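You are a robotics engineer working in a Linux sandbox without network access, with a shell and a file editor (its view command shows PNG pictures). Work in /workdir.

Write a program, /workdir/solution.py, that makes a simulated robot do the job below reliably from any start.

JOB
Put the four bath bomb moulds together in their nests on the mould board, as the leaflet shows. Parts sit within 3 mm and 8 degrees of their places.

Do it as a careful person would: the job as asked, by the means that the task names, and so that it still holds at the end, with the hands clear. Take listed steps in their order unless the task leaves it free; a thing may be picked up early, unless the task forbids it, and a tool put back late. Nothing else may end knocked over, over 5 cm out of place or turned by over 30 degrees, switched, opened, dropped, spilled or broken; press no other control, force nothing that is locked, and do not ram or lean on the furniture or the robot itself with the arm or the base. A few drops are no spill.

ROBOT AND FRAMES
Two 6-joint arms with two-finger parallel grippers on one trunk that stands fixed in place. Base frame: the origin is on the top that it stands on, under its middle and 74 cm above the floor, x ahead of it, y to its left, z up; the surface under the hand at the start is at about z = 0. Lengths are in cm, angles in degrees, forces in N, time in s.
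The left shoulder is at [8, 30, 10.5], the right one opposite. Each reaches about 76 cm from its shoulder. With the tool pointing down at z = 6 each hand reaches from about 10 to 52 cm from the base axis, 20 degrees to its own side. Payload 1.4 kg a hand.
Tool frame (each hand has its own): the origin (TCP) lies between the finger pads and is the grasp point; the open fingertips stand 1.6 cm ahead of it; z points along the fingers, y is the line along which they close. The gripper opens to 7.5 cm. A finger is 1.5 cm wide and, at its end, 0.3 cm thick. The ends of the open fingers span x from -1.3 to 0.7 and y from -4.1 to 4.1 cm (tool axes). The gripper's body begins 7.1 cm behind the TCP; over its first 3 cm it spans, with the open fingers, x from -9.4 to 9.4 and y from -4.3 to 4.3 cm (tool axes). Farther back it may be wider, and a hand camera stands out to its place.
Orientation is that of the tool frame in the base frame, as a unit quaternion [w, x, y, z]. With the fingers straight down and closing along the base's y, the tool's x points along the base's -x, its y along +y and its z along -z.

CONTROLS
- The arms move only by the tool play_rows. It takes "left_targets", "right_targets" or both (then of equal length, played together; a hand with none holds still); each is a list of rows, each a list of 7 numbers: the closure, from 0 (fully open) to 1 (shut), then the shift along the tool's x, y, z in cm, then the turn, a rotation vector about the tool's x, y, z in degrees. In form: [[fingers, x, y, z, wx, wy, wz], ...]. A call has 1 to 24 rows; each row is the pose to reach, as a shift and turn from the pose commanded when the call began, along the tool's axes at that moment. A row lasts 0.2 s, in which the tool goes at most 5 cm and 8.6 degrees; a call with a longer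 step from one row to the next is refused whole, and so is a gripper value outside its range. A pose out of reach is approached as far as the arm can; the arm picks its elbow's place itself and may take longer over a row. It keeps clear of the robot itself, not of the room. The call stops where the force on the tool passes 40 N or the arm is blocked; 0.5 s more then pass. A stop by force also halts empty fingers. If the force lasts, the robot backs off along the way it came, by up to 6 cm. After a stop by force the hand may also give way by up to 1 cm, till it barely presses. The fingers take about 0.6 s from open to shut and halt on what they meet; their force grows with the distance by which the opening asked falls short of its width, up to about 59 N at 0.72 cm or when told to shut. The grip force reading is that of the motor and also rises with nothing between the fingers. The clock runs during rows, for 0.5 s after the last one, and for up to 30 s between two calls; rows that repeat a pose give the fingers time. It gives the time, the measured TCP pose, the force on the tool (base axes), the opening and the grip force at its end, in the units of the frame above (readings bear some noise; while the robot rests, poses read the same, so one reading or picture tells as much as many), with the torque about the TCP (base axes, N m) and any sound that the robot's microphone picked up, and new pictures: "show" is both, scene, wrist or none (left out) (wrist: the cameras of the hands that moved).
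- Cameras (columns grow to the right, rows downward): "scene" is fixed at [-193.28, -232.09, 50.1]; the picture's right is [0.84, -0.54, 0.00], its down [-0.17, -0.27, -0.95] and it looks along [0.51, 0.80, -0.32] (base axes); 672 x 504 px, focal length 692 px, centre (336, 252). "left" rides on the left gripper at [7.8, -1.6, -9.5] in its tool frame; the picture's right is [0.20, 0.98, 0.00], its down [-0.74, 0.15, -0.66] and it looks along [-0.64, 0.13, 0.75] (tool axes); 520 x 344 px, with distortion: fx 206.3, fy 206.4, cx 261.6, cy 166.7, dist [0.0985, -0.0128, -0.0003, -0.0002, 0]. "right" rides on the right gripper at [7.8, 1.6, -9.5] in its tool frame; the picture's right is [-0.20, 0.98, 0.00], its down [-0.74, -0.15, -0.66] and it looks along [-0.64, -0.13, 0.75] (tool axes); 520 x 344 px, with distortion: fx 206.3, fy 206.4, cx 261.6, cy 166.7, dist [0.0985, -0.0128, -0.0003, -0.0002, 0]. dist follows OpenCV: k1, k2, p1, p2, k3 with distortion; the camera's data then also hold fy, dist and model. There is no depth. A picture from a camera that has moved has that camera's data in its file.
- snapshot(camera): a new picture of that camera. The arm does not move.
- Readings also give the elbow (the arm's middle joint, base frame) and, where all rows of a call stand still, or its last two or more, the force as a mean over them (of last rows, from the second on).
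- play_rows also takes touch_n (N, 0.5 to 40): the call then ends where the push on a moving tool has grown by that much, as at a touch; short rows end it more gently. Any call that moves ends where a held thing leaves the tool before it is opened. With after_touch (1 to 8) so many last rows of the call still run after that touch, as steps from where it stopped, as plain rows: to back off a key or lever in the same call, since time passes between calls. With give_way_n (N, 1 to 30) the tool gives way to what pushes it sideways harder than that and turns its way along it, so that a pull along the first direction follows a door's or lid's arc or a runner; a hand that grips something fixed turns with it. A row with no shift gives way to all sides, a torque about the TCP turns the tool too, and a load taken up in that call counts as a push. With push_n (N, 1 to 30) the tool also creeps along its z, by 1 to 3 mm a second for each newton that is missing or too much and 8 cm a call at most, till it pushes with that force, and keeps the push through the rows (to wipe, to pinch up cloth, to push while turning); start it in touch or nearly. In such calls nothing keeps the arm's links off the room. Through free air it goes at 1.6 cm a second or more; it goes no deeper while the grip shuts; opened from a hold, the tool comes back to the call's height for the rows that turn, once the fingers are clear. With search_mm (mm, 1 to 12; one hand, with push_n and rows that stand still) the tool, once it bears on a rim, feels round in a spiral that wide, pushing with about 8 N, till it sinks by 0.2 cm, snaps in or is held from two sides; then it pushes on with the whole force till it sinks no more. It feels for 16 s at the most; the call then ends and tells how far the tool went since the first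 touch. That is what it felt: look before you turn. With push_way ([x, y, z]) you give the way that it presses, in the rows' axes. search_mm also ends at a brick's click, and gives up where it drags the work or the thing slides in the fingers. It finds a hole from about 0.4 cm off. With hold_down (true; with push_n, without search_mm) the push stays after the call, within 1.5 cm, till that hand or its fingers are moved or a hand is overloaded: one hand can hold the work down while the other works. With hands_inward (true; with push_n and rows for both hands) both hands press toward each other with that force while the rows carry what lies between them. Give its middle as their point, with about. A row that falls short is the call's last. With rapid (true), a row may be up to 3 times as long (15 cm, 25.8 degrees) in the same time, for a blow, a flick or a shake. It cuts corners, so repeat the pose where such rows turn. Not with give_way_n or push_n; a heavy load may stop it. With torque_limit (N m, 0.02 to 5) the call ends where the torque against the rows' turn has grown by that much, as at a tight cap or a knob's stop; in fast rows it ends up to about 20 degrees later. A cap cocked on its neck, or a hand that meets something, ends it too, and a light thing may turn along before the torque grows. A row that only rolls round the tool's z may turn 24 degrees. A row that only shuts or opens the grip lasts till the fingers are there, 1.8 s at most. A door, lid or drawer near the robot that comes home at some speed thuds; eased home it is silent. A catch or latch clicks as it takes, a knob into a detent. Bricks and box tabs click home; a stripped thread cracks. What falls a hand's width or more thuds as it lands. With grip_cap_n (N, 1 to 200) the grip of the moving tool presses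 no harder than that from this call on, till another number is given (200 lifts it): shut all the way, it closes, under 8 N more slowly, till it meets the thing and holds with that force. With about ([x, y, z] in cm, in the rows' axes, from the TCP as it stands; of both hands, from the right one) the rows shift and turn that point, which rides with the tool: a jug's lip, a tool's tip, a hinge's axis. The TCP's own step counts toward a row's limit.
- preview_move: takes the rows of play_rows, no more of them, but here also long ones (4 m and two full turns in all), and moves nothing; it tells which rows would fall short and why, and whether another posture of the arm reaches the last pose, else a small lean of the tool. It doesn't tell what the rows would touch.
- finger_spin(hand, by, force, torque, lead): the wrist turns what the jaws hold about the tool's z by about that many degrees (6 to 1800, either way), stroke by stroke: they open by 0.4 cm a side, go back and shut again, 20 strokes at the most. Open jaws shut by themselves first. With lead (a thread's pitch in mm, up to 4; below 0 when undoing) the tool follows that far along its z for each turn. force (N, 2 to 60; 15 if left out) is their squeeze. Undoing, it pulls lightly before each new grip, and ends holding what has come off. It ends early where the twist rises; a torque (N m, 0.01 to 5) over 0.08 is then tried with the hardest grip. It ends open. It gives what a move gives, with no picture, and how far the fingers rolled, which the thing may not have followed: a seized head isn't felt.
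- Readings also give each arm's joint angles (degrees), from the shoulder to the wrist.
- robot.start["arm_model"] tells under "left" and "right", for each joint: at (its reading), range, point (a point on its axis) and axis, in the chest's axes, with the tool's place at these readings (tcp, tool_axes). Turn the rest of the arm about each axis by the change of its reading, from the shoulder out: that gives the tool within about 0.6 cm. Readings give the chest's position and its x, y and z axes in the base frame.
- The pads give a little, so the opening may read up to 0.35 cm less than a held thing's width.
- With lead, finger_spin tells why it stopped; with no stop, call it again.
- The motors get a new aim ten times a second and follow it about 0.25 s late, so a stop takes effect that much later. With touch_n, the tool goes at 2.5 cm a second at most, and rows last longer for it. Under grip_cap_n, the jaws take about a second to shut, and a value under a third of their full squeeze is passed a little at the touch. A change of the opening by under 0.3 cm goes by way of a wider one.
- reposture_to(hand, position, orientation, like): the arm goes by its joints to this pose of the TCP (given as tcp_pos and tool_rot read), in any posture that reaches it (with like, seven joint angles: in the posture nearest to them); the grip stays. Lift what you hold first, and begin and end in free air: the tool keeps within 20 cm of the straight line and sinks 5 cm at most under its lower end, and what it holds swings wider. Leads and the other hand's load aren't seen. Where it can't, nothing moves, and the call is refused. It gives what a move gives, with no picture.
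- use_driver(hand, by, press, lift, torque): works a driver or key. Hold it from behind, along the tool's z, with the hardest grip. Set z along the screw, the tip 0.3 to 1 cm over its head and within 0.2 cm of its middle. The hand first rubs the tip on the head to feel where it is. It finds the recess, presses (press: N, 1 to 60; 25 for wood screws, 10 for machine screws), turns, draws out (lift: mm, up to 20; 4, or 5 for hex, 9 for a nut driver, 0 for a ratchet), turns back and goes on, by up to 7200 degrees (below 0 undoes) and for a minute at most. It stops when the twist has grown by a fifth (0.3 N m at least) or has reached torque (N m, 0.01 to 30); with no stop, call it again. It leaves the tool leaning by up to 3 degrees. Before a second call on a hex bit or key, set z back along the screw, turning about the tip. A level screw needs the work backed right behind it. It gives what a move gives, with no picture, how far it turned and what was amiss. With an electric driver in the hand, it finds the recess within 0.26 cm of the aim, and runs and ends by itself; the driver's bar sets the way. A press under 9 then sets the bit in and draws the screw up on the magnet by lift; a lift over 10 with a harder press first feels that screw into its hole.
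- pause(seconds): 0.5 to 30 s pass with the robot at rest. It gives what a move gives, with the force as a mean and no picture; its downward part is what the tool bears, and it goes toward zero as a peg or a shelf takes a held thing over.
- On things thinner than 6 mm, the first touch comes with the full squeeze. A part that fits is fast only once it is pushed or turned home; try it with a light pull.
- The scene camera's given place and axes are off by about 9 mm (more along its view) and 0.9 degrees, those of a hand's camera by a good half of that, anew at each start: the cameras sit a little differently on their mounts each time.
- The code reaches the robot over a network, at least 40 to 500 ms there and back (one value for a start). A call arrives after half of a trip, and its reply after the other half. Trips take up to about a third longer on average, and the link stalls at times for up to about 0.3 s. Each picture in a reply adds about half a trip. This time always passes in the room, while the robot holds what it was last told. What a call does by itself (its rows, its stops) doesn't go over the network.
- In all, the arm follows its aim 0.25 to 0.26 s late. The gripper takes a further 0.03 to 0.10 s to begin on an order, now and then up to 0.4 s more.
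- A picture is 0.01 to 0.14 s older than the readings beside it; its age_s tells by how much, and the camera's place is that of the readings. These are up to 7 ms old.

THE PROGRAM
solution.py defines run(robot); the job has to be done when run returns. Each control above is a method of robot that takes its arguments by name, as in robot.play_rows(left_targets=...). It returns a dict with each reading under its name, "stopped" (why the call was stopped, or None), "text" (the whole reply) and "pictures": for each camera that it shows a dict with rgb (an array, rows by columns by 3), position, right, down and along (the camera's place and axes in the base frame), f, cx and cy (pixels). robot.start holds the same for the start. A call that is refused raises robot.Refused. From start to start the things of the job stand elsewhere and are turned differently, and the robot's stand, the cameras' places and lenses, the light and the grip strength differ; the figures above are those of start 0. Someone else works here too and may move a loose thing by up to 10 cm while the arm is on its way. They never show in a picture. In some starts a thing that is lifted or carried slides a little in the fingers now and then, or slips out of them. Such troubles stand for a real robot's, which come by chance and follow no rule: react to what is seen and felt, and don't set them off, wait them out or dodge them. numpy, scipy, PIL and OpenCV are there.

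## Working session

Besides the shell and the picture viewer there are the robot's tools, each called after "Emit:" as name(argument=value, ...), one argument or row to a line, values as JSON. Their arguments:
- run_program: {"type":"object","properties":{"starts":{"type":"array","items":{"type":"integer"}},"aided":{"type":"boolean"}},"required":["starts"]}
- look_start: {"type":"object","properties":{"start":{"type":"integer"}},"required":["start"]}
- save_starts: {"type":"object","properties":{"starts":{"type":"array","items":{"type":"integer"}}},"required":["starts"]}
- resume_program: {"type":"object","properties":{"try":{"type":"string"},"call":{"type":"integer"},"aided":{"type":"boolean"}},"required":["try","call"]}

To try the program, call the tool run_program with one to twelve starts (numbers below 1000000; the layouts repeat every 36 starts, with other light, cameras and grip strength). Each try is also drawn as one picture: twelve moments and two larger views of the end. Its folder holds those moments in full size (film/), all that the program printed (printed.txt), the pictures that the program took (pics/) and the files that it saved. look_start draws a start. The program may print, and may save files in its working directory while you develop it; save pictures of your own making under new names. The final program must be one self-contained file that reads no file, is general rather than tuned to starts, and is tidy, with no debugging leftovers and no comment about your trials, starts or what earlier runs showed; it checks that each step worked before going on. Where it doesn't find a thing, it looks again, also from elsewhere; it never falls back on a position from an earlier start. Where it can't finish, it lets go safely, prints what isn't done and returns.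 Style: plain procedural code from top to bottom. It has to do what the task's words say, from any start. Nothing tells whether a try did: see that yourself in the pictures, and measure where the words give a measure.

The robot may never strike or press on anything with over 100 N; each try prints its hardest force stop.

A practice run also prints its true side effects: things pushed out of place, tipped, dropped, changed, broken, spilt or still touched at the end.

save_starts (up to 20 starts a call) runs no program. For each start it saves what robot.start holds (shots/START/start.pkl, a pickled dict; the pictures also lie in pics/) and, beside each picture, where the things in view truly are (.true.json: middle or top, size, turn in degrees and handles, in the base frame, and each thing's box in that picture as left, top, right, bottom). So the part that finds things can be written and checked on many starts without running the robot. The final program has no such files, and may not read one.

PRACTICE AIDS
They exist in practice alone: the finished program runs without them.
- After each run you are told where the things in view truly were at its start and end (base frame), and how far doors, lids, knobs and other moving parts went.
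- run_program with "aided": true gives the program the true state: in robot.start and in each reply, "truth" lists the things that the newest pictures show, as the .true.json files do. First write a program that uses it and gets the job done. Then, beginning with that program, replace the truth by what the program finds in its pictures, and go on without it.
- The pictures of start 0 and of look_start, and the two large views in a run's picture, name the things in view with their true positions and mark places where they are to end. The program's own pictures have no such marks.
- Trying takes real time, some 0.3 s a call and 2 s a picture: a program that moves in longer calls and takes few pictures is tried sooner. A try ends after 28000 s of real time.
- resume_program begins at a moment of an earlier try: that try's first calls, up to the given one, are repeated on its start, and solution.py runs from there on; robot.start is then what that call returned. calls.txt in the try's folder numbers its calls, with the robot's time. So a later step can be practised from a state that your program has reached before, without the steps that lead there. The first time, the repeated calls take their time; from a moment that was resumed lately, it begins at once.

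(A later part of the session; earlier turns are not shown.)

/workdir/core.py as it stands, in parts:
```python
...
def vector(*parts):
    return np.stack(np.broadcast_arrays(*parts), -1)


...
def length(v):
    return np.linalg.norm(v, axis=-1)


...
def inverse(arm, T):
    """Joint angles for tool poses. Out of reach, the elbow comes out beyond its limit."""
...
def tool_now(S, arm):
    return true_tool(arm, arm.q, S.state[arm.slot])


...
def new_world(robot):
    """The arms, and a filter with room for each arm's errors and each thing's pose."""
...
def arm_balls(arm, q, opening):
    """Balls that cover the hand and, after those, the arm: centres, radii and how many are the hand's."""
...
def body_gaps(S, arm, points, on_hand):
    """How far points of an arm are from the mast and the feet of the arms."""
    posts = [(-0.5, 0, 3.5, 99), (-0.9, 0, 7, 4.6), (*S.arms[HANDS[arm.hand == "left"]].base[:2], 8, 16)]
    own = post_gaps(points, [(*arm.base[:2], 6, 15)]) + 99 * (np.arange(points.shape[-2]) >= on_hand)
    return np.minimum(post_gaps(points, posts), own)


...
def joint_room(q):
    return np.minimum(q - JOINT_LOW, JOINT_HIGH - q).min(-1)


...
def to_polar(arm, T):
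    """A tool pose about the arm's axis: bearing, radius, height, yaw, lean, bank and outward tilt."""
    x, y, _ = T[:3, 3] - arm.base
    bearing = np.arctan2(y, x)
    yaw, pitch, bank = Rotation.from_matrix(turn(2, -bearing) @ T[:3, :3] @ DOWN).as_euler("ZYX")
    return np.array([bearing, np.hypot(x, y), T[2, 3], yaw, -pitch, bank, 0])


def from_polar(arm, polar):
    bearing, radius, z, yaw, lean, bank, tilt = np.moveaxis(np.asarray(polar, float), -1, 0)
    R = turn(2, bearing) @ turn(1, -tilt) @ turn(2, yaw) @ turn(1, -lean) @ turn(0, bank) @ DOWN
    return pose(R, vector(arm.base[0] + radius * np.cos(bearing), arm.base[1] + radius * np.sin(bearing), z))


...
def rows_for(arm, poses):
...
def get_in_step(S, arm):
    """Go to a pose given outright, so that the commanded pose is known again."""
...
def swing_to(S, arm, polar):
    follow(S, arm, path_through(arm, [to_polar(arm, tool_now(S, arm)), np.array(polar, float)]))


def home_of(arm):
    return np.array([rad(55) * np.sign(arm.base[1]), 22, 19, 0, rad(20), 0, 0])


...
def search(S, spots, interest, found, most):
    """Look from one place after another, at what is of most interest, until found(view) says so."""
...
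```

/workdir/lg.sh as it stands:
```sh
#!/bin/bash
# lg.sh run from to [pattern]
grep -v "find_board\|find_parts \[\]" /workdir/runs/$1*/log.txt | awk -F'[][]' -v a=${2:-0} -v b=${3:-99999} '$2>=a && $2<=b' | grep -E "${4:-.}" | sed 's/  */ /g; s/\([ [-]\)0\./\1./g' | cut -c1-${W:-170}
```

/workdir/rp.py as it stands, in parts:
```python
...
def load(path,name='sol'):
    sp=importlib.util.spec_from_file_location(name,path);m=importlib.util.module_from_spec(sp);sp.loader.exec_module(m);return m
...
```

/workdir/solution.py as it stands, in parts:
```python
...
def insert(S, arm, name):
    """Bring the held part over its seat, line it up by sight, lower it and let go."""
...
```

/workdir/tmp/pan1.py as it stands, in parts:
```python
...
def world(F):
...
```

View /workdir/tmp/m.png

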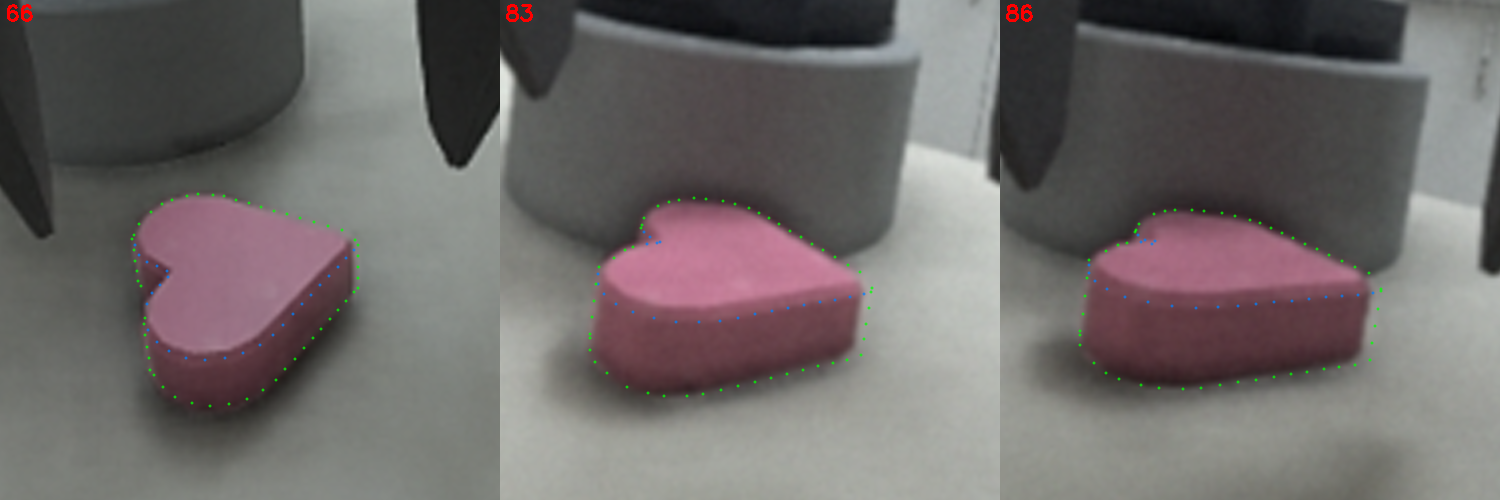

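```bash
cd /workdir; export OMP_NUM_THREADS=1 OPENBLAS_NUM_THREADS=1; W=240 ./lg.sh 033_start196 94 200 | head -50; sed -n 330,706p src/b_see.py
```

```text
[94] SEARCH
[97] find_parts ['hexp', 'stap'] 
[97] stray [3.54 4.36 2. ] reach 31 area 4 whole 1.00
[104] find_parts ['stas'] 
[107] stray [3.93 3.59 2. ] reach 30 area 3 whole .94
[114] find_parts ['rouc', 'stas', 'stap'] 
[114] stray [3.04 4.21 2. ] reach 28 area 3 whole 1.00
[119] find_parts ['heas', 'heap', 'hexc'] 
[121] find_parts ['stap'] 
[124] find_parts ['heap'] 
[126] find_parts ['hexc'] 
[129] find_parts ['stap'] 
[131] find_parts ['rouc'] 
[134] find_parts ['heap'] 
[136] find_parts ['heas'] 
[141] find_parts ['hexp', 'rouc'] 
[144] find_parts ['roup'] 
[146] find_parts ['heap'] 
[150] find_parts ['stas'] 
[150] stray [3.32 4.72 2. ] reach 32 area 3 whole .72
[152] find_parts ['stap'] 
[156] find_parts ['hexc', 'roup'] 
[158] find_parts ['heap', 'roup'] 
[162] find_parts ['rouc'] 
[166] find_parts ['heas', 'heap', 'hexc'] 
[166] TROUBLE Impasse('the heart base is not to be seen') 3 ['assemble', 'advance', 'search_part']
[166] SEARCH
[168] obs err [ .07 -.01 .06 -.36] rel [-.04 .04 .06 .47 -.36] s0 | s2 board 358/99 stab 68/83
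[168] SEATED star base rel [-.04 .04 .06 .47 -.36]
[168] SEARCH
[171] find_parts ['rouc', 'stas'] 
[179] find_parts ['stas'] 
[182] find_parts ['heas', 'heap', 'hexc'] 
[184] find_parts ['heap'] 
[188] find_parts ['hexp', 'rouc', 'stap'] 
[193] find_parts ['stap'] 
[195] find_parts ['heas', 'hexc', 'roup', 'stap'] 
[197] find_parts ['hexc'] 

# ---------------------------------------------------------------- finding things

def hidden_by_scenery(S, eye, points):
    back = inv(S.leaflet)
    return np.any([hidden_by_hull(corners, apply(back, [eye])[0], apply(back, points))
                   for corners in leaflet_boxes()], 0)


def from_above(S, view, image, xs, ys, z):
    """A picture laid out on a level plane, with the mask of the cells that it shows."""
    points = apply(inv(camera_pose(S, view)), vector(*np.meshgrid(xs, ys), z))
    uv = pixels(view.arm.lens, points)
    shown = (sample(view.free.astype(np.uint8), uv) > 0) & (points[..., 2] > 1) & (length(points) < 55)
    return sample(image, uv), shown


def dark_lines(view, width):
    """How much, from 0 to 1, each pixel lies in a dark line of less than this width."""
    dark = cv2.morphologyEx(view.image.max(2), cv2.MORPH_BLACKHAT, np.ones((width, width), np.uint8))
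    return np.minimum(dark / 4 / width, 1)


def board_guesses(S, view):
    """Poses at which the dark nest rims, and the parts in them, would match the picture best."""
    cell, half = 0.4, 24
    xs, ys = np.arange(-5, 68, cell), np.arange(-85, 70, cell)
    rims = [SHAPES["board"].points[SHAPES["board"].other[:, 2] > 0]]
    rims += [apply(flat(*at, 0), np.c_[grow(outline_of(f), by), outline_of(f)[:, 0]])
             for f, at in NEST.items() for by in (-0.5, -1.0, 1.7)]
    layers = [(dark_lines(view, 15), RIM_TOP, rims[0], np.vstack(rims[1:]))]
    for family in sorted({family_of(name) for name, thing in S.things.items() if thing.on == "board"}):
        top = max(own_pose(S, name)[2, 3] + min(HEIGHT[kind_of(name)], 4.4) for name, thing in S.things.items()
                  if thing.on == "board" and family_of(name) == family and kind_of(name) != "plunger")
        ring = np.c_[polygon(1.4, 12) + NEST[family], np.zeros(12)]
        layers.append((0.25 * colour_mask(view, family).astype(np.float32), top - 0.5, ring, None))
    maps = [np.multiply(*from_above(S, view, image, xs, ys, z)) for image, z, _, _ in layers]
    rows, columns = np.nonzero(maps[0])
    if len(rows) < 100:
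        return []
    crop = np.s_[max(rows.min() - 5, 0):rows.max() + 5, max(columns.min() - 5, 0):columns.max() + 5]
    maps = [cv2.GaussianBlur(layer[crop], (0, 0), 1.0) for layer in maps]
    guesses = []
    for yaw in rad(np.arange(0, 360, 6)):
        score = 0
        for layer, (_, _, plus, minus) in zip(maps, layers):
            kernel = np.zeros((2 * half + 1, 2 * half + 1), np.float32)
            for points, sign in ((plus, 1), (minus, -1)):
                if points is not None:
                    at = np.clip(np.round(points @ turn(2, yaw).T / cell).astype(int) + half, 0, 2 * half)
                    np.add.at(kernel, (at[:, 1], at[:, 0]), sign / len(points))
            score = score + cv2.filter2D(layer, -1, kernel, borderType=cv2.BORDER_CONSTANT)
        i, j = np.unravel_index(score.argmax(), score.shape)
        guesses.append((score[i, j], flat(xs[crop[1]][j], ys[crop[0]][i], 0, yaw)))
    guesses.sort(key=lambda guess: -guess[0])
    distinct = []
    for score, T in guesses:
        if score > 0.1 and all(length(twist(inv(T) @ other) * [1, 1, 1, 1, 1, 8]) > 2.5 for other in distinct):
            distinct.append(T)
    return distinct[:5]


def locate(S, view, name, guesses, reaches, least_share, least_count=25):
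    """Fit a thing from each guess (on, pose, spread) and note the best fit, if it is good.

    Where the thing has not moved since it was last seen, this also sharpens the arm's errors.
    """
    fade_wobble(S, view.arm, view.q)
    before, best = (S.things, S.state, S.cov), None
    for on, T, spread in guesses:
        S.things, S.state, S.cov = (kept.copy() for kept in before)
        set_thing(S, name, on, T, spread)
        fit = fit_edges(S, view, [name], reaches)
        count, share = fit.fits[name]
        if count >= least_count and share > least_share and fit.surprise < 35:
            least_share, best = share, (S.things, fit.state, fit.cov)
            C = in_camera(S, view, name, fit.state)
            if share > 0.9:
                break
    S.things, S.state, S.cov = before
    if best is None:
        return False
    if name in S.things and S.things[name].on == best[0][name].on:
        change = inv(in_camera(S, view, name)) @ C
        rest = 0 if family_of(name) == "round" else wrap(yaw_of(change), period_of(name))
        alike = flat(0, 0, 0, rest - yaw_of(change))
        start = S.state.copy()
        start[S.slots[name]] = twist(nudge(start[S.slots[name]]) @ change @ alike)
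        if length(change[:3, 3]) < 8 and abs(rest) < 0.3:
            fit = fit_edges(S, view, [name], (3, 2, 2), start)
            if fit.fits[name][1] > least_share - 0.1 and fit.surprise < 25:
                S.state, S.cov = fit.state, fit.cov
                return True
    S.things, S.state, S.cov = best
    return True


def find_board(S, view):
    bare = not any(thing.on == "board" for thing in S.things.values())
    guesses = [("table", T, (3, 0.03, 0.05, 8)) for T in board_guesses(S, view)]
    return locate(S, view, "board", guesses, (10, 8, 6, 4, 3, 2, 2), 0.85 if bare else 0.75, 170 if bare else 80)


def level_grid(xs, ys, yaws):
    x, y, yaw = np.reshape(np.meshgrid(xs, ys, yaws), (3, -1))
    return flat(x, y, 0, yaw)


def best_pose(S, views, marks, poses, handicaps=0):
    """Among and near these poses, the one that puts its points on their marks best, and its score.

    A mark is a set of points and, for each picture, a map of where they should show.
    """
    for step in (0.8, 0.5, 0.25, 0):
        scores = -handicaps
        for points, maps in marks:
            marked, shown = 0, 0.3
            for view, image in zip(views, maps):
                uv = pixels(view.arm.lens, apply(inv(camera_pose(S, view)) @ poses, points))
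                marked, shown = marked + sample(image * view.free, uv), shown + sample(np.float32(view.free), uv)
            scores = scores + (marked / shown).sum(1)
        best, steps, handicaps = poses[scores.argmax()], np.arange(-3, 4) * step, 0
        poses = best @ level_grid(steps, steps, steps / 20)
    return best, scores.max()


def find_leaflet(S):
    """Find the leaflet by its coloured drawings. Its frame is at the middle of its foot."""
    views, marks = [view for view in S.views if camera_pose(S, view)[0, 2] > 0.2], []
    for family, spots in DRAWINGS.items():
        left, up = np.transpose(spots)
        marks.append((vector(up * np.sin(LEAFLET_TILT), left, up * np.cos(LEAFLET_TILT)),
                      [cv2.GaussianBlur(np.float32(colour_mask(view, family, 0.04)), (0, 0), 3) for view in views]))
    poses = level_grid(np.arange(28, 56, 1.5), np.arange(-60, 45, 1.2), 0) if S.leaflet is None else S.leaflet[None]
    best, score = best_pose(S, views, marks, poses)
    if score > 3.5:
        S.leaflet = best
    return score > 3.5


def find_pan(S, views, guess):
    """Fit the rim of a pan to the dark lines in pictures. Where it does not show, the guess stands."""
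    side = vector(np.linspace(-0.9, 0.9, 10), 1.0)
    rim = np.c_[np.vstack([side, -side, side[:, ::-1], -side[:, ::-1]]) * PAN_HALF, np.full(40, PAN_RIM - 0.2)]
    maps = []
    for view in views:
        camera = camera_pose(S, view)
        on_board = mask_of(view.arm.lens, lambda rays: abs(apply(
            inv(where(S, "board")), on_level(camera, rays, BOARD_TOP))[:, :2]).max(1) < 9.3)
        maps.append((cv2.GaussianBlur(dark_lines(view, 9), (0, 0), 2) - 0.15) * ~on_board)
    moves = level_grid(np.arange(-14, 15) * 0.7, np.arange(-14, 15) * 0.7, rad([-8, -4, 0, 4, 8]))
    best, score = best_pose(S, views, [(rim, maps)], guess @ moves, length(twist(moves) * [1, 1, 1, 1, 1, 8]) / 2)
    return best if score > 1.5 else guess


def off_rim(pan, points):
    """How far points are outside the rim of a pan; below 0 inside."""
    return (abs(apply(inv(pan), points)[..., :2]) - PAN_HALF).max(-1)


def silhouette(lens, name, C, origin=(0, 0), size=None):
    mask = np.zeros((size or lens.size)[::-1], np.uint8)
    for outer, _, low, high, *_ in SHAPES[name].prisms:
        rings = vector(outer[:, 0], outer[:, 1], np.array([[low], [high]]))
        uv = np.int32(8 * (pixels(lens, apply(C, rings)) - origin))
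        for ring in uv:
            cv2.fillPoly(mask, [ring], 1, shift=3)
        for side in np.stack([uv[0], uv[1], np.roll(uv[1], 1, 0), np.roll(uv[0], 1, 0)], 1):
            cv2.fillConvexPoly(mask, side, 1, shift=3)
    return mask > 0


def find_blobs(S, view, family, known=(), level=2.0):
    """Patches of a family's colour at about a level, apart from the parts that are held, seated or known."""
    lens, camera = view.arm.lens, camera_pose(S, view)
    free = view.free & ~mask_of(lens, lambda rays: hidden_by_scenery(S, camera[:3, 3], on_level(camera, rays, level)))
    for name, thing in S.things.items():
        if name != "board" and (thing.on == view.arm.hand or name in S.done or name in known):
            C, margin = in_camera(S, view, name), 5 if thing.on != "table" else 9
            if C[2, 3] > 3:
                free &= cv2.dilate(silhouette(lens, name, C).astype(np.uint8), np.ones((margin, margin))) == 0
    mask = cv2.morphologyEx((colour_mask(view, family) & free).astype(np.uint8), cv2.MORPH_CLOSE, np.ones((3, 3)))
    for other in HUE:
        if other != family:
            free &= ~colour_mask(view, other)
    blobs = []
    for contour in cv2.findContours(mask, cv2.RETR_EXTERNAL, cv2.CHAIN_APPROX_SIMPLE)[0]:
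        if cv2.contourArea(contour) > 100:
            filled = cv2.drawContours(np.zeros_like(mask), [contour], -1, 1, -1)
            filled = cv2.morphologyEx(filled, cv2.MORPH_OPEN, np.ones((3, 3))) > 0
            if filled.sum() > 100:
                blobs.append(make_blob(view, camera, filled, free, level))
    return [blob for blob in blobs if blob.reach < 60 and 3 < blob.area < 70]


def make_blob(view, camera, mask, free, level):
    """A patch cut out of a picture, with the mask of where it could have shown and how whole it is."""
    lens, (x, y, w, h) = view.arm.lens, cv2.boundingRect(mask.astype(np.uint8))
    pad = max(w, h) // 2
    window = np.s_[y:y + h + 2 * pad, x:x + w + 2 * pad]
    blob = Record(view=view, camera=camera, origin=(x - pad, y - pad), ray=lens.rays[mask].mean(0),
                  mask=np.pad(mask, pad)[window], free=np.pad(free | mask, pad)[window],
                  rays=np.pad(lens.rays, ((pad, pad), (pad, pad), (0, 0)), "edge")[window])
    blob.whole = blob.free[cv2.dilate(blob.mask.astype(np.uint8), np.ones((5, 5))) > blob.mask].mean()
    blob.at = on_level(camera, blob.ray[None], level)[0]
    blob.reach = length(blob.at - camera[:3, 3])
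    blob.area = mask.sum() * (blob.reach / lens.focal[0]) ** 2 / length(blob.ray) ** 3
    return blob


def draw_on(blob, name, T):
    """What would show of a part at T in a blob's window: its mask, the share of it and the overlap."""
    drawn = silhouette(blob.view.arm.lens, name, inv(blob.camera) @ T, blob.origin, blob.mask.shape[::-1])
    shown = drawn & blob.free
    return shown, shown.sum() / (drawn.sum() + 1), (shown & blob.mask).sum() / (shown | blob.mask).sum()


def on_level(camera, rays, z):
    """Where rays of a camera meet a level plane; those that miss it end far off."""
    ways = rays @ camera[:3, :3].T
    return camera[:3, 3] + ways * ((z - camera[2, 3]) / np.minimum(ways[:, 2], -0.05))[:, None]


def match_upright(blob, name):
    """How well an upright part covers a blob at each turn: a list of (overlap, pose), the best first."""
    camera, period, matches = blob.camera, period_of(name), []
    height = (PAN_FLOOR + HEIGHT[kind_of(name)]) / 2
    aim, middle = (on_level(camera, blob.ray[None], z)[0] for z in (0.0, height))
    for yaw in np.arange(0, period - 0.01, rad(12 + 20 * (period < 0.6))):
        for _ in range(3 if matches else 5):
            T = flat(*middle, yaw) @ inv(middle_of(name))
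            shown, share, overlap = draw_on(blob, name, T)
            if shown.sum() < 20:
                return sorted(matches, key=lambda match: -match[0])
            way = middle - camera[:3, 3]
            way += (aim - on_level(camera, blob.rays[shown].mean(0)[None], 0.0)[0]) * -way[2] / camera[2, 3]
            scale = np.sqrt(shown.sum() / blob.mask.sum()) * (1 - 0.5 / np.sqrt(blob.mask.sum()))
            level = np.clip(camera[2, 3] + scale * way[2], height - 1.0, height + 1.5)
            middle = camera[:3, 3] + way * (level - camera[2, 3]) / way[2]
        if share > 0.6:
            matches.append((overlap, T))
    return sorted(matches, key=lambda match: -match[0])


def find_parts(S, view, wanted, least_whole=0.5):
    """Look for upright loose parts in a picture and note those found. Gives their names."""
    found, camera = [], camera_pose(S, view)
    wanted = [name for name in wanted if name not in S.done and name not in S.astray]
    for family in sorted({family_of(name) for name in wanted}):
        loose = [name for name in kin_of(family) if name not in S.done and name != view.arm.held]
        offers = []
        for blob in find_blobs(S, view, family):
            if blob.whole < least_whole:
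                continue
            matches = {name: match_upright(blob, name) for name in loose}
            best = max([match[0][0] for match in matches.values() if match], default=0)
            offers += [(match[0][0], name, match, blob) for name, match in matches.items()
                       if match and match[0][0] > max(0.74, best - 0.02) and name in wanted]
        taken = []
        for best, name, matches, blob in sorted(offers, key=lambda offer: -offer[0]):
            if name in found or any(blob is other for other in taken):
                continue
            poses = []
            for overlap, T in matches:
                if overlap > best - 0.04 and all(abs(wrap(yaw_of(T) - yaw_of(other), period_of(name)))
                                                 > rad(20) for other in poses):
                    way = apply(T, [(0, 0, 2)])[0] - camera[:3, 3]
                    poses.append(pose(t=way * (PAN_FLOOR / 2 - T[2, 3]) / way[2]) @ T)
            guesses = [("table", T, (1.5, 0.22, 0.1, 12)) for T in poses[:3]]
            if locate(S, view, name, guesses, (6, 5, 4, 3, 2, 2), 0.58, 35):
                found.append(name)
                taken.append(blob)
    return found


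def find_in_seat(S, view, name):
    """Look whether a part has come to stand in its seat."""
    guesses = [("board", seat_of(name)[0], (0.12, 0.3, 2, 3))]
    ready = holder_of(name) in S.done or not holder_of(name)
    return ready and locate(S, view, name, guesses, (4, 3, 2, 2), 0.72, 50)


def find_stray(S, view, name, spot):
    """Of the patches of a part's colour that no other part accounts for, the one nearest to a spot."""
    blobs = find_blobs(S, view, family_of(name), [other for other in kin_of(name) if other != name], spot[2])
    return min(blobs, key=lambda blob: length(blob.at - spot), default=None)


def meeting_point(eyes, points):
    """The point nearest to the lines from the eyes through the points."""
    ways = np.subtract(points, eyes) / length(np.subtract(points, eyes))[:, None]
    across = 1.003 * np.eye(3) - ways[:, :, None] * ways[:, None]
    return np.linalg.solve(across.sum(0), np.einsum("kij,kj->i", across, points))


def stances_of(name):
    """Poses of a part about its middle that cover all the ways it can lie."""
    tilts = (0, 22, 45, 68, 90) + (107, 130, 155, 180) * (len(flips_of(name)) == 1)
    return [pose(turn(2, heading) @ turn(1, tilt) @ turn(2, roll)) @ inv(middle_of(name)) for tilt in rad(tilts)
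            for heading in np.linspace(0, 2 * np.pi, int(1 + 19 * np.sin(tilt)), endpoint=False)
            for roll in np.linspace(0, period_of(name), int(np.ceil(period_of(name) / rad(31))), endpoint=False)]


def match_stances(blobs, name):
    """How well a part covers its blobs from several sides in each stance: (overlap, pose), the best first."""
    eyes, matches = [blob.camera[:3, 3] for blob in blobs], []
    centre = meeting_point(eyes, [blob.at for blob in blobs])
    for stance in stances_of(name):
        middles, overlaps = [centre] * len(blobs), [0] * len(blobs)
        for _, (k, blob) in product(range(3), enumerate(blobs)):
            shown, share, overlaps[k] = draw_on(blob, name, pose(t=middles[k]) @ stance)
            if share > 0.1:
                depth = (centre - eyes[k]) @ blob.camera[:3, 2]
                middles[k] = middles[k] + blob.camera[:3, :3] @ (blob.ray - blob.rays[shown].mean(0)) * depth
        matches.append((np.mean(overlaps), pose(t=meeting_point(eyes, middles)) @ stance))
    return sorted(matches, key=lambda match: -match[0])


def right_way_round(S, view, name):
    """Evidence, from -1 to 1, that a cup's end in sight is as expected: darker inside the rim only if open."""
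    C, outline = in_camera(S, view, name), outline_of(family_of(name))
    rings = np.array([grow(outline, 0.22), grow(outline, -0.3)])
    rings = np.hstack([rings + s * (np.roll(rings, 1, 1) - rings) for s in (0.25, 0.5, 0.75)])
    for z, sign in ((0, -1), (HEIGHT["cup"], 1)):
        eye = inv(C)[:3, 3] - (0, 0, z)
        uv = pixels(view.arm.lens, apply(C, vector(rings[..., 0], rings[..., 1], z)))
        rim, inside = sample(view.image.mean(2), uv) + 5
        shown = sample(view.free.astype(np.uint8), uv).all(0)
        if sign * eye[2] > 0.2 * length(eye) and shown.mean() > 0.3:
            return sign * np.clip(np.median(abs(np.log(inside / rim))[shown]) / 0.1 - 1.8, -1, 1)
    return 0


def fit_stance(S, views, name, T):
    """Fit a part's edges in several pictures: its pose, the points that fit, those in sight and a score."""
    before, slot = (S.things, S.state, S.cov), S.slots[name]
    S.things, S.state, S.cov = (kept.copy() for kept in before)
    for reaches, spread in (((8, 6, 4, 3, 3), (0.5, 0.5, 8, 10)), ((5, 3, 2, 2), (0.1, 0.1, 1.5, 1.5))):
        set_thing(S, name, "table", T, spread)
        good = count = evidence = 0
        for view in views:
            loosen(S, name, (0.2, 0.2, 0.5, 0.5))
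            fit = fit_edges(S, view, [name], reaches)
            S.state[slot], S.cov[slot, slot] = fit.state[slot], fit.cov[slot, slot]
            good, count = good + np.prod(fit.fits[name]), count + fit.fits[name][0]
            evidence += right_way_round(S, view, name) if kind_of(name) == "cup" else 0
        T = where(S, name)
    S.things, S.state, S.cov = before
    return T, good, count, good - 0.6 * count + 20 * evidence


def cocked_poses(S, name):
    """Poses of a part that has caught on the way into its seat. A plunger may even lie across the mouth."""
    seat, entry = seat_of(name)
    tilts = [(0, 1), (16, 6), (32, 10)] + [(50, 12), (70, 12)] * (kind_of(name) == "plunger")
    return [where(S, "board") @ seat @ flat(0, 0, entry + max(0.8 - rad(tilt), 0.05), heading)
            @ pose(turn(1, rad(tilt))) @ flat(0, 0, -0.8, -heading) for tilt, count in tilts
            for heading in np.arange(count) * 2 * np.pi / count]


def find_stance(S, name, views, blobs, guesses):
    """Work out from pictures from several sides how a part lies, and note it."""
    matches = [T for overlap, T in match_stances(blobs, name)[:18] if overlap > 0.6] if len(blobs) > 1 else []
    fits = [fit_stance(S, views, name, T) for T in matches + guesses]
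    T, good, count, _ = max(fits, key=lambda fit: fit[3], default=(None, 0, 0, 0))
    if good < max(0.45 * count, 60):
        return False
    T = min((T @ flip for flip in flips_of(name)), key=tilt_of)
    board = where(S, "board")
    if length((T @ middle_of(name) - board @ seat_of(name)[0])[:2, 3]) < 2.5:
        set_thing(S, name, "board", inv(board) @ T, (0.3, 0.3, 2, 2))
    else:
        set_thing(S, name, "table", T, (0.3, 0.3, 2, 2))
    S.astray.add(name)
    if tilt_of(T) < rad(4) and T[2, 3] < PAN_FLOOR + 0.4:
        S.astray.remove(name)
    return True
```

```bash
cd /workdir; export OMP_NUM_THREADS=1 OPENBLAS_NUM_THREADS=1; sed -n 1,120p src/b_see.py; cat mk.sh; cat tmp/ed.py
```

```text
# ---------------------------------------------------------------- what is known

def new_world(robot):
    """The arms, and a filter with room for each arm's errors and each thing's pose."""
    S = Record(robot=robot, arms={}, things={}, slots={}, views=[], leaflet=None, pans=[], done=[],
               failed=[], shunned=[], lost=set(), astray=set(), slack=0.0)
    for k, name in enumerate(SHAPES):
        S.slots[name] = slice(42 + 6 * k, 48 + 6 * k)
    S.state = np.zeros(42 + 6 * len(SHAPES))
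    S.cov = np.diag(np.r_[ARM_SPREAD, ARM_SPREAD, np.zeros(6 * len(SHAPES))] ** 2)
    for k, hand in enumerate(HANDS):
        picture = robot.start["pictures"][hand]
        base = np.add(robot.start["arm_model"][hand]["point"][0], robot.start["chest position"])
        base[2] = robot.start["chest position"][2]
        lens = Record(focal=np.array([picture["f"], picture["fy"]]), dist=np.array(picture["dist"], float),
                      centre=np.array([picture["cx"], picture["cy"]]), size=picture["rgb"].shape[1::-1])
        lens.rays = pixel_rays(lens)
        arm = Record(hand=hand, base=base, slot=slice(21 * k, 21 * k + 21), lens=lens, held=None,
                     closure=0.0, sag=np.zeros(6), in_step=False)
        take_readings(arm, robot.start)
        axes = np.array([picture["right"], picture["down"], picture["along"]]).T
        arm.mount = inv(forward(arm, arm.q)) @ pose(Rotation.from_matrix(axes).as_matrix(), picture["position"])
        arm.aim = arm.seen_at = arm.q
        S.arms[hand] = arm
    return S


def take_readings(arm, reply):
    w, x, y, z = reply[arm.hand + "_tool_rot"]
    arm.q = inverse(arm, pose(Rotation.from_quat([x, y, z, w]).as_matrix(), reply[arm.hand + "_tcp_pos"]))
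    arm.opening = reply[arm.hand + "_grip_width"]


def set_thing(S, name, on, T, spread):
    """Note a thing at T in the frame of what it is on: the table, the board or a hand."""
    slot = S.slots[name]
    S.things[name] = Record(on=on, T=T)
    S.state[slot], S.cov[slot], S.cov[:, slot] = 0, 0, 0
    loosen(S, name, spread)


def loosen(S, name, spread):
    """Add doubt to a thing's pose: across, up, in tilt and in yaw (cm and degrees)."""
    across, up, tilt, yaw = spread
    yaw *= family_of(name) != "round"
    S.cov[S.slots[name], S.slots[name]] += np.diag(np.r_[across, across, up, rad([tilt, tilt, yaw])] ** 2)


def own_pose(S, name, state=None):
    return S.things[name].T @ nudge((S.state if state is None else state)[S.slots[name]])


def where(S, name, state=None):
    """A thing's pose in the base frame."""
    on, state = S.things[name].on, S.state if state is None else state
    if on in HANDS:
        under = true_tool(S.arms[on], S.arms[on].q, state[S.arms[on].slot])
    else:
        under = own_pose(S, "board", state) if on == "board" else np.eye(4)
    return under @ own_pose(S, name, state)


def centre_of(S, name):
    return (where(S, name) @ middle_of(name))[:3, 3]


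def fade_wobble(S, arm, q):
    """The wobble that the last picture showed holds only near the posture it was taken in."""
    keep = np.exp(-length(q - arm.seen_at) / 0.5 - 0.02)
    slot = slice(arm.slot.stop - 6, arm.slot.stop)
    S.state[slot] *= keep
    S.cov[slot] *= keep
    S.cov[:, slot] *= keep
    S.cov[slot, slot] += np.diag(WOBBLE ** 2) * (1 - keep ** 2)
    arm.seen_at = q


def camera_pose(S, view, state=None):
    arm = view.arm
    return true_tool(arm, view.q, (S.state if state is None else state)[..., arm.slot]) @ arm.mount


# ---------------------------------------------------------------- pictures

def pixels(lens, points):
    """Where points in the camera's frame show in its picture."""
    xy = points[..., :2] / np.maximum(points[..., 2:], 0.01)
    r2 = np.minimum((xy ** 2).sum(-1, keepdims=True), 3.5)
    return np.clip(lens.centre + lens.focal * xy * (1 + lens.dist[0] * r2 + lens.dist[1] * r2 ** 2), -3e3, 3e3)


def pixel_rays(lens):
    bent = (vector(*np.meshgrid(*map(np.arange, lens.size))) - lens.centre) / lens.focal
    xy = bent
    for _ in range(12):
        r2 = (xy ** 2).sum(-1, keepdims=True)
        xy = bent / (1 + lens.dist[0] * r2 + lens.dist[1] * r2 ** 2)
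    return vector(xy[..., 0], xy[..., 1], 1.0).astype(np.float32)


def in_frame(lens, uv, border):
    return ((uv > border) & (uv < np.subtract(lens.size, border + 1))).all(-1)


def sample(image, uv):
    uv = np.asarray(uv, np.float32)
    return cv2.remap(image, uv[..., 0], uv[..., 1], cv2.INTER_LINEAR)


def mask_of(lens, test):
    """A picture's mask from a test on a coarse grid of its rays."""
    rays = lens.rays[1::3, 1::3]
    coarse = test(rays.reshape(-1, 3)).reshape(rays.shape[:2]).astype(np.uint8)
    return cv2.resize(coarse, lens.size, interpolation=cv2.INTER_NEAREST) > 0


def gripper_mask(arm, opening):
    return mask_of(arm.lens, lambda rays: hidden_by_gripper(opening, arm.mount[:3, 3], apply(arm.mount, 50 * rays)))
#!/bin/bash
cd /workdir
cat src/a_base.py src/b_see.py src/c_move.py src/d_job.py > core.py
cat core.py src/z_dev.py > solution.py
python3 -c "import solution"

def sub(fn,a,b,cnt=1):
    fn='/workdir/src/'+fn
    s=open(fn).read(); assert s.count(a)>=1,(fn,a); assert cnt!=1 or s.count(a)==1,(fn,a,s.count(a)); open(fn,'w').write(s.replace(a,b))
def func(fn,name,new):
    import re
    fn='/workdir/src/'+fn
    s=open(fn).read(); m=re.search(r'^def %s\(.*?(?=^\S|\Z)(?<!\A)'%name,s,re.S|re.M)
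    i=s.index('def %s('%name) if s.startswith('def %s('%name) else s.index('\ndef %s('%name)+1
    m=re.compile(r'\n\n\n(?=\S)|\n*\Z').search(s,i)
    open(fn,'w').write(s[:i]+new.strip('\n')+(s[m.start():] if new.strip() else s[m.end():]))
```

```bash
cd /workdir; export OMP_NUM_THREADS=1 OPENBLAS_NUM_THREADS=1; cat > tmp/gmap.py <<'E'


import pickle
def run(robot):
    S = new_world(robot)
    for arm in S.arms.values():
        swing_to(S, arm, np.r_[to_polar(arm, tool_now(S, arm))[0], home_of(arm)[1:]])
        get_in_step(S, arm)
        swing_to(S, arm, home_of(arm))
    arm = S.arms['left']; other = S.arms['right']
    swing_to(S, arm, (rad(-20), 22, 19, 0, 0, 0, 0))
    rng = np.random.default_rng(0); out = []
    for kind, n in (('own', 420), ('mast', 160), ('other', 100)):
        for it in range(n):
            yaw0 = rng.uniform(-125, 125); lean0 = rng.uniform(-40, 40); bank0 = rng.uniform(-45, 45)
            b0 = rng.uniform(-70, 70)
            N = 3000
            if kind == 'own':
                b, r = rad(b0 + rng.uniform(-8, 8, N)), rng.uniform(3, 12, N)
            else:
                c = np.array([-0.9, 0]) if kind == 'mast' else other.base[:2]
                a, d = rng.uniform(-0.6, 2.0, N), rng.uniform(4, 13, N)
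                p = c + d[:, None] * vector(np.cos(a), np.sin(a)) - arm.base[:2]
                b, r = np.arctan2(p[:, 1], p[:, 0]), length(p)
            P = vector(b, r, rng.uniform(1.8, 6, N), rad(yaw0 + rng.uniform(-12, 12, N)), rad(lean0 + rng.uniform(-10, 10, N)), rad(bank0 + rng.uniform(-10, 10, N)), 0)
            T = from_polar(arm, P); q = inverse(arm, T)
            V = P.copy()
            if kind == 'own': V[:, 1] += 8; V[:, 2] += 3
            else: V[:, 0] += (rad(22) if kind == 'mast' else rad(14)); V[:, 1] -= 3 * (kind == 'other'); V[:, 2] += 3
            TV = from_polar(arm, V); qv = inverse(arm, TV)
            op = rng.choice([0, 3.5, 5.5, 7.5])
            pts, radii, oh = arm_balls(arm, q, op)
            g = (body_gaps(S, arm, pts, oh) - radii).min(1)
            ok = (joint_room(q) > rad(2)) & (joint_room(qv) > rad(2)) & ((pts[..., 2] - radii).min(1) > 0.2) & (g > -4.5) & (g < 3.5)
            ks = np.flatnonzero(ok)[:10]
            if len(ks) < 3: continue
            poses = np.stack([TV[ks], T[ks]], 1).reshape(-1, 4, 4)
            arm.closure = 1 - op / 7.5
            try:
                text = robot.preview_move(**rows_for(arm, poses))['text']
            except robot.Refused as e:
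                out.append((kind, 'refused', str(e))); continue
            short = re.search(r"fall short: row ([\d, ]+)", text)
            bad = np.isin(np.arange(1, len(poses) + 1), list(map(int, re.findall(r"\d+", short[1]))) if short else [])
            out.append((kind, op, P[ks], bad.reshape(-1, 2), text))
    pickle.dump(dict(out=out, arms={h: dict(vars(a), lens=None) for h, a in S.arms.items()}), open('gmap.pkl', 'wb'))
    print(len(out), sum(o[1] == 'refused' for o in out))
E
cat core.py tmp/gmap.py > solution.py; python3 -c "import solution"
```

```text
(no output)
```

Emit:
run_program(
  starts=[0],
  aided=true,
)

```text
start 0: the program ran to its end; ended at 239 s after 630 calls; force stops 0; side effects: none; picture: runs/034_start0/film.png
truly, at the start (base frame, cm): mould board middle [33.4, -19.0, 0.9], turned -90.0 degrees; heart mould base middle [18.3, -6.9, 0.7], turned 63.0 degrees; heart mould sleeve middle [25.4, -59.1, 2.2], turned -20.0 degrees; heart mould plunger middle [37.8, -45.1, 3.1], turned -53.0 degrees; star mould base middle [12.2, -46.6, 0.7], turned -138.0 degrees; star mould sleeve middle [51.2, 14.7, 2.2], turned 46.0 degrees; round mould cup middle [35.4, 6.5, 2.6], turned 95.0 degrees; round mould plunger middle [29.4, -39.4, 3.1], turned -54.0 degrees; hexagon mould cup middle [50.8, -48.3, 2.2], turned 156.0 degrees; hexagon mould plunger middle [11.1, -2.5, 2.7], turned -82.0 degrees; blue hose plug middle [37.2, 31.5, 4.5], turned -90.0 degrees; red hose plug middle [37.2, 26.0, 4.5], turned -90.0 degrees; blue air hose middle [27.6, 35.5, 1.5]; blue hose plug middle [37.2, 39.5, 4.5], turned -90.0 degrees; red air hose middle [24.1, 35.0, 1.1]; mould leaflet middle [52.9, -19.0, 13.3], turned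 -90.0 degrees
truly, at the end (base frame, cm): mould board middle [33.4, -19.0, 0.9], turned -90.0 degrees; heart mould base middle [18.3, -6.9, 0.7], turned 63.0 degrees; heart mould sleeve middle [25.4, -59.1, 2.2], turned -20.0 degrees; heart mould plunger middle [37.8, -45.1, 3.1], turned -53.0 degrees; star mould base middle [12.2, -46.6, 0.7], turned -138.0 degrees; star mould sleeve middle [51.2, 14.7, 2.2], turned 46.0 degrees; round mould cup middle [35.4, 6.5, 2.6], turned 95.0 degrees; round mould plunger middle [29.4, -39.4, 3.1], turned -54.0 degrees; hexagon mould cup middle [50.8, -48.3, 2.2], turned 156.0 degrees; hexagon mould plunger middle [11.1, -2.5, 2.7], turned -82.0 degrees; red hose plug middle [37.2, 26.0, 4.5], turned -90.0 degrees; blue hose plug middle [37.2, 31.5, 4.5], turned -90.0 degrees; blue air hose middle [27.6, 35.5, 1.5]; red air hose middle [24.1, 35.0, 1.1]; plunger pan middle [32.4, -42.5, 0.6], turned -90.0 degrees; blue hose plug middle [37.2, 39.5, 4.5], turned -90.0 degrees
623 0
```

```bash
cd /workdir; export OMP_NUM_THREADS=1 OPENBLAS_NUM_THREADS=1; cp tmp/core_v30.py solution.py; cat > tmp/gfit.py <<'E'
import sys; sys.path.insert(0,'/workdir')
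import pickle,numpy as np, core as m, lay
from scipy.optimize import minimize
np.set_printoptions(precision=2,suppress=True,linewidth=200)
D=pickle.load(open('/workdir/runs/034_start0/gmap.pkl','rb'))
S,_=lay.world(0); arm=S.arms['left']; arm.mount=D['arms']['left']['mount']
def data(kind):
    O=[o for o in D['out'] if o[0]==kind]
    P=np.vstack([o[2] for o in O]); bad=np.vstack([o[3] for o in O]); op=np.concatenate([np.full(len(o[2]),o[1]) for o in O])
    return P,bad,op
if __name__=='__main__':
  for kind in ('own','mast','other'):
    P,bad,op=data(kind); print(kind,len(P),'via bad',bad[:,0].mean(),'pose bad',bad[:,1].mean())
    k=~bad[:,0]; P,b,op=P[k],bad[k,1],op[k]
    T=m.from_polar(arm,P); q=m.inverse(arm,T); pts,rad,oh=m.arm_balls(arm,q,op)
    g=(m.body_gaps(S,arm,pts,oh)-rad).min(1)
    for lo in np.arange(-4.5,3.5,1): s=(g>=lo)&(g<lo+1); print('  gap',lo,s.sum(),b[s].mean().round(2) if s.any() else '')
  import re,collections
  print(collections.Counter(re.sub(r'[\d.]+','#',x) for o in D['out'] for x in re.findall(r'row \d+: ([^;]+);',o[4])))
E
python3 tmp/gfit.py
```

```text
own 4044 via bad 0.6132542037586548 pose bad 0.9176557863501483
  gap -4.5 248 1.0
  gap -3.5 295 1.0
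  gap -2.5 291 0.98
  gap -1.5 267 0.9
  gap -0.5 186 0.66
  gap 0.5 143 0.43
  gap 1.5 91 0.41
  gap 2.5 43 0.23
mast 1490 via bad 0.614765100671141 pose bad 0.7738255033557047
  gap -4.5 69 1.0
  gap -3.5 86 0.97
  gap -2.5 102 0.88
  gap -1.5 102 0.72
  gap -0.5 79 0.41
  gap 0.5 52 0.17
  gap 1.5 56 0.11
  gap 2.5 28 0.04
other 652 via bad 0.5475460122699386 pose bad 0.8604294478527608
  gap -4.5 96 0.96
  gap -3.5 85 0.88
  gap -2.5 48 0.73
  gap -1.5 21 0.43
  gap -0.5 21 0.29
  gap 0.5 15 0.6
  gap 1.5 9 0.22
  gap 2.5 0 
Counter({"the arm would meet the robot's body": 536, 'joint # at its end (# is at the shoulder)': 50, 'the arm would meet the other arm': 36, 'joint #, # at its end (# is at the shoulder)': 1})
```

```bash
cd /workdir; export OMP_NUM_THREADS=1 OPENBLAS_NUM_THREADS=1; cat > tmp/g2.py <<'E'
from gfit import *
for kind in ('own','mast','other'):
    O=[o for o in D['out'] if o[0]==kind]
    print(kind,'first via bad',np.mean([o[3][0,0] for o in O]))
    for o in O[:14]: print('  ',''.join('.x'[int(v)] for v in o[3].ravel()).ljust(20),o[1],o[2][0]*[57.3,1,1,57.3,57.3,57.3,1],o[4][o[4].find('(row'):][:120])
E
cd tmp; python3 g2.py 2>&1 | cut -c1-230
```

```text
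Traceback (most recent call last):
  File "/workdir/tmp/g2.py", line 1, in <module>
    from gfit import *
  File "/workdir/tmp/gfit.py", line 6, in <module>
    S,_=lay.world(0); arm=S.arms['left']; arm.mount=D['arms']['left']['mount']
        ~~~~~~~~~^^^
  File "/workdir/lay.py", line 9, in world
    d=pickle.load(open(f'shots/{s}/start.pkl','rb'))
                  ~~~~^^^^^^^^^^^^^^^^^^^^^^^^^^^^^
FileNotFoundError: [Errno 2] No such file or directory: 'shots/0/start.pkl'
```

```bash
cd /workdir; export OMP_NUM_THREADS=1 OPENBLAS_NUM_THREADS=1; python3 tmp/g2.py 2>&1 | cut -c1-200
```

```text
own first via bad 0.22058823529411764
   xxxxxxxxxxxxxxxxxxxx 7.5 [-62.68   4.16   5.64  22.41 -17.79 -47.87   0.  ] (row 1: the arm would meet the robot's body; short by 2.3 cm and 6.0 degrees; no clear posture reaches the last pose fro
   .xxx.xxxxxxxxxxxxxxx 7.5 [ 36.79  10.28   3.67 -64.84  22.91   1.1    0.  ] (row 2: the arm would meet the robot's body; short by 4.0 cm and 0.0 degrees; no clear posture reaches the last pose fro
   .x.x.x...xxx.x...... 7.5 [-58.38   6.63   5.71  40.66 -28.73 -16.81   0.  ] (row 2: the arm would meet the robot's body; short by 1.8 cm and 0.0 degrees; another posture of the arm reaches the las
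   xxxxxxxxxxxxxxxxxxxx 0.0 [ -54.5     3.61    4.47 -132.7   -11.64  -30.89    0.  ] (row 1: joint 4 at its end (1 is at the shoulder); short by 17.6 cm and 156.0 degrees; no clear posture reaches th
   .x...x.xxxx......x.. 3.5 [-31.51   9.94   2.92  10.43 -27.65 -12.64   0.  ] (row 2: the arm would meet the robot's body; short by 0.5 cm and 0.0 degrees; another posture of the arm reaches the las
   xxxxxxxxxxxxxx.xxxxx 0.0 [-48.02   6.25   3.2  108.16 -27.84  28.95   0.  ] (row 1: joint 4 at its end (1 is at the shoulder); short by 16.4 cm and 77.0 degrees; no clear posture reaches the last 
   .x.xxxxx.xxxxxxxxxxx 0.0 [-46.62  10.33   5.17  93.39   7.92   0.58   0.  ] (row 2: the arm would meet the robot's body; short by 2.6 cm and 0.0 degrees; no clear posture reaches the last pose fro
   ...xxx.xxxxxxx.x.x.x 0.0 [ 55.4   11.86   5.51 -55.54  -6.56   0.8    0.  ] (row 4: the arm would meet the robot's body; short by 5.5 cm and 0.0 degrees; no clear posture reaches the last pose fro
   xxxxxxxxxxxxxxxxxxxx 3.5 [  8.94   5.51   3.14 -32.89   6.64  -1.18   0.  ] (row 1: the arm would meet the robot's body; short by 1.4 cm and 0.0 degrees; no clear posture reaches the last pose fro
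   .xxxxxxxxxxxxxxxxxxx 3.5 [-24.21  10.08   5.35 116.13 -22.71  -5.39   0.  ] (row 2: the arm would meet the robot's body; short by 5.6 cm and 0.0 degrees; no clear posture reaches the last pose fro
   .x.x.xxx.x.xxxxxxxxx 5.5 [-50.99   9.08   5.57  69.88  20.66  24.65   0.  ] (row 2: the arm would meet the robot's body; short by 1.9 cm and 0.0 degrees; no clear posture reaches the last pose fro
   .x.xxxxxxxxxxx.x.xxx 3.5 [ 73.32  11.36   4.64 -73.96  14.6    7.92   0.  ] (row 2: the arm would meet the robot's body; short by 3.2 cm and 0.0 degrees; no clear posture reaches the last pose fro
   .xx..xxx.x.x.xxx.x.. 5.5 [ 10.31   4.85   3.4  -31.94 -19.09 -21.44   0.  ] (row 2: the arm would meet the robot's body; short by 4.1 cm and 0.0 degrees; another posture of the arm reaches the las
   xxxxxxxxxxxxxxxxxxxx 3.5 [-62.29  11.83   3.96 -29.09 -26.22  48.33   0.  ] (row 1: the arm would meet the robot's body; short by 1.1 cm and 5.0 degrees; no clear posture reaches the last pose fro
mast first via bad 0.19463087248322147
   .xxxxxxxxxxxxxx.xxx. 5.5 [-92.88  24.13   4.28 -14.18 -13.61 -11.75   0.  ] (row 2: the arm would meet the robot's body; short by 4.4 cm and 10.0 degrees; no clear posture reaches the last pose fr
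   .xx..xxxx..xxxxxxxxx 0.0 [-108.55   22.59    5.3    98.42  -15.56   -4.44    0.  ] (row 2: the arm would meet the robot's body; short by 3.5 cm and 8.0 degrees; no clear posture reaches the last po
   ...x.....x.x...x.xx. 0.0 [-81.48  32.65   2.84  48.99  22.39 -13.7    0.  ] (row 4: the arm would meet the robot's body; short by 3.7 cm and 8.0 degrees; another posture of the arm reaches the las
   xxxxxxxxxxxxxxxxxxxx 3.5 [-102.57   26.4     3.74   29.65   31.62   36.96    0.  ] (row 1: the arm would meet the robot's body; short by 1.1 cm and 2.0 degrees; no clear posture reaches the last po
   .x...xxxx..xxx.....x 3.5 [-87.15  35.38   2.28 111.76  15.27   6.54   0.  ] (row 2: the arm would meet the robot's body; short by 0.6 cm and 1.0 degrees; no clear posture reaches the last pose fro
   .xxxxxxxx..xxxxxxxxx 3.5 [-98.76  23.29   5.88  48.69  12.14 -16.57   0.  ] (row 2: the arm would meet the robot's body; short by 1.2 cm and 3.0 degrees; no clear posture reaches the last pose fro
   .xxxx..xxxxxxxxxxxx. 0.0 [-95.19  27.25   5.36  85.21  24.81 -45.48   0.  ] (row 2: the arm would meet the robot's body; short by 2.2 cm and 5.0 degrees; another posture of the arm reaches the las
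   .xxxxx.x.xxxxxxxxxxx 3.5 [-94.85  24.8    3.87 -80.12   3.86  13.19   0.  ] (row 2: the arm would meet the robot's body; short by 5.2 cm and 11.0 degrees; no clear posture reaches the last pose fr
   .......xxx.x...x.xxx 5.5 [-83.62  34.61   5.79  93.06 -37.94 -37.79   0.  ] (row 8: the arm would meet the robot's body; short by 5.2 cm and 10.0 degrees; no clear posture reaches the last pose fr
   ..xxxxxxxxxxxxxxxxxx 0.0 [-85.56  33.73   4.03  96.74  31.14   7.8    0.  ] (row 3: the arm would meet the robot's body; short by 1.2 cm and 1.0 degrees; no clear posture reaches the last pose fro
   ...x.xxxxxxxxxx.xxxx 3.5 [-83.2   36.43   4.19 -15.06  24.95  19.56   0.  ] (row 4: the arm would meet the robot's body; short by 0.6 cm and 1.0 degrees; no clear posture reaches the last pose fro
   xxxxxxxxxxxxxxxxxxxx 7.5 [-116.43   19.21    3.65   37.59  -16.97   22.88    0.  ] (row 1: the arm would meet the robot's body; short by 1.8 cm and 3.0 degrees; no clear posture reaches the last po
   ...xx.xxx..xxxx..xxx 5.5 [-113.16   21.96    5.96   23.74   32.52  -25.62    0.  ] (row 4: the arm would meet the robot's body; short by 5.3 cm and 11.0 degrees; no clear posture reaches the last p
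   ...xxxxxxxxxxxxxxxx. 0.0 [-84.81  36.37   3.79 -22.86   2.02   2.35   0.  ] (row 4: the arm would meet the robot's body; short by 6.9 cm and 12.0 degrees; no clear posture reaches the last pose fr
other first via bad 0.13636363636363635
   .x...x.....xx......x 3.5 [-84.99  57.22   5.78  69.24  -5.42 -31.8    0.  ] (row 2: the arm would meet the other arm; short by 2.7 cm and 3.0 degrees; no clear posture reaches the last pose from h
   .xxxxxxxxxxxxxxxxxxx 7.5 [ -87.05   47.64    5.13 -121.82  -11.4   -11.48    0.  ] (row 2: the arm would meet the other arm; short by 7.9 cm and 10.0 degrees; no clear posture reaches the last pose
   ...x...xxx.x.xx....x 5.5 [-78.04  57.25   3.54  84.97  -6.88 -43.13   0.  ] (row 4: the arm would meet the other arm; short by 2.1 cm and 2.0 degrees; no clear posture reaches the last pose from h
   .x.x...xxxxx.xxxxx.x 7.5 [-83.98  49.15   3.62 -65.22 -12.66  24.91   0.  ] (row 2: the arm would meet the other arm; short by 2.5 cm and 3.0 degrees; no clear posture reaches the last pose from h
   .x.xxxx...xxxxxxxxxx 3.5 [-83.48  48.66   3.8   62.99  18.77 -19.86   0.  ] (row 2: the arm would meet the robot's body; short by 1.3 cm and 1.0 degrees; no clear posture reaches the last pose fro
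   ...x...xxxxx.xx..xxx 3.5 [-79.42  53.93   2.48 -29.47  43.6  -18.53   0.  ] (row 4: the arm would meet the robot's body; short by 1.0 cm and 1.0 degrees; no clear posture reaches the last pose fro
   .xxxxx.xxxx..x.xx..x 0.0 [-93.76  48.93   3.61 128.41 -26.53  16.98   0.  ] (row 2: the arm would meet the robot's body; short by 6.5 cm and 8.0 degrees; no clear posture reaches the last pose fro
   ...xxx.xx..........x 3.5 [-80.78  58.97   5.47  70.53 -29.69 -42.51   0.  ] (row 4: the arm would meet the robot's body; short by 6.3 cm and 7.0 degrees; no clear posture reaches the last pose fro
   .xxx.xxxxxxxxxxx.xxx 5.5 [-84.7   51.26   4.93  -5.44  20.67  13.76   0.  ] (row 2: the arm would meet the other arm; short by 5.0 cm and 6.0 degrees; no clear posture reaches the last pose from h
   .x.xxxxxxx.xxxxxxxx. 0.0 [ -79.99   55.43    4.81 -112.41  -17.68   21.18    0.  ] (row 2: the arm would meet the other arm; short by 2.0 cm and 2.0 degrees; no clear posture reaches the last pose 
   .xxxxxxxxxxxxxxxxxxx 3.5 [ -86.56   50.13    2.61 -120.29  -34.47    0.72    0.  ] (row 2: the arm would meet the robot's body; short by 12.0 cm and 14.0 degrees; no clear posture reaches the last 
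   .x.xxx...xxx.xxx.x.x 5.5 [-82.06  54.77   5.06 -74.51  28.67  14.63   0.  ] (row 2: the arm would meet the other arm; short by 0.6 cm and 1.0 degrees; no clear posture reaches the last pose from h
   .x.xxxx....xx..x.xxx 3.5 [-86.72  53.33   3.62 108.31 -16.66 -26.08   0.  ] (row 2: the arm would meet the robot's body; short by 2.2 cm and 2.0 degrees; no clear posture reaches the last pose fro
   .xxx...xxxxx.x.....x 7.5 [-93.08  50.46   5.72 124.88 -19.88  11.67   0.  ] (row 2: the arm would meet the robot's body; short by 6.6 cm and 8.0 degrees; no clear posture reaches the last pose fro
```

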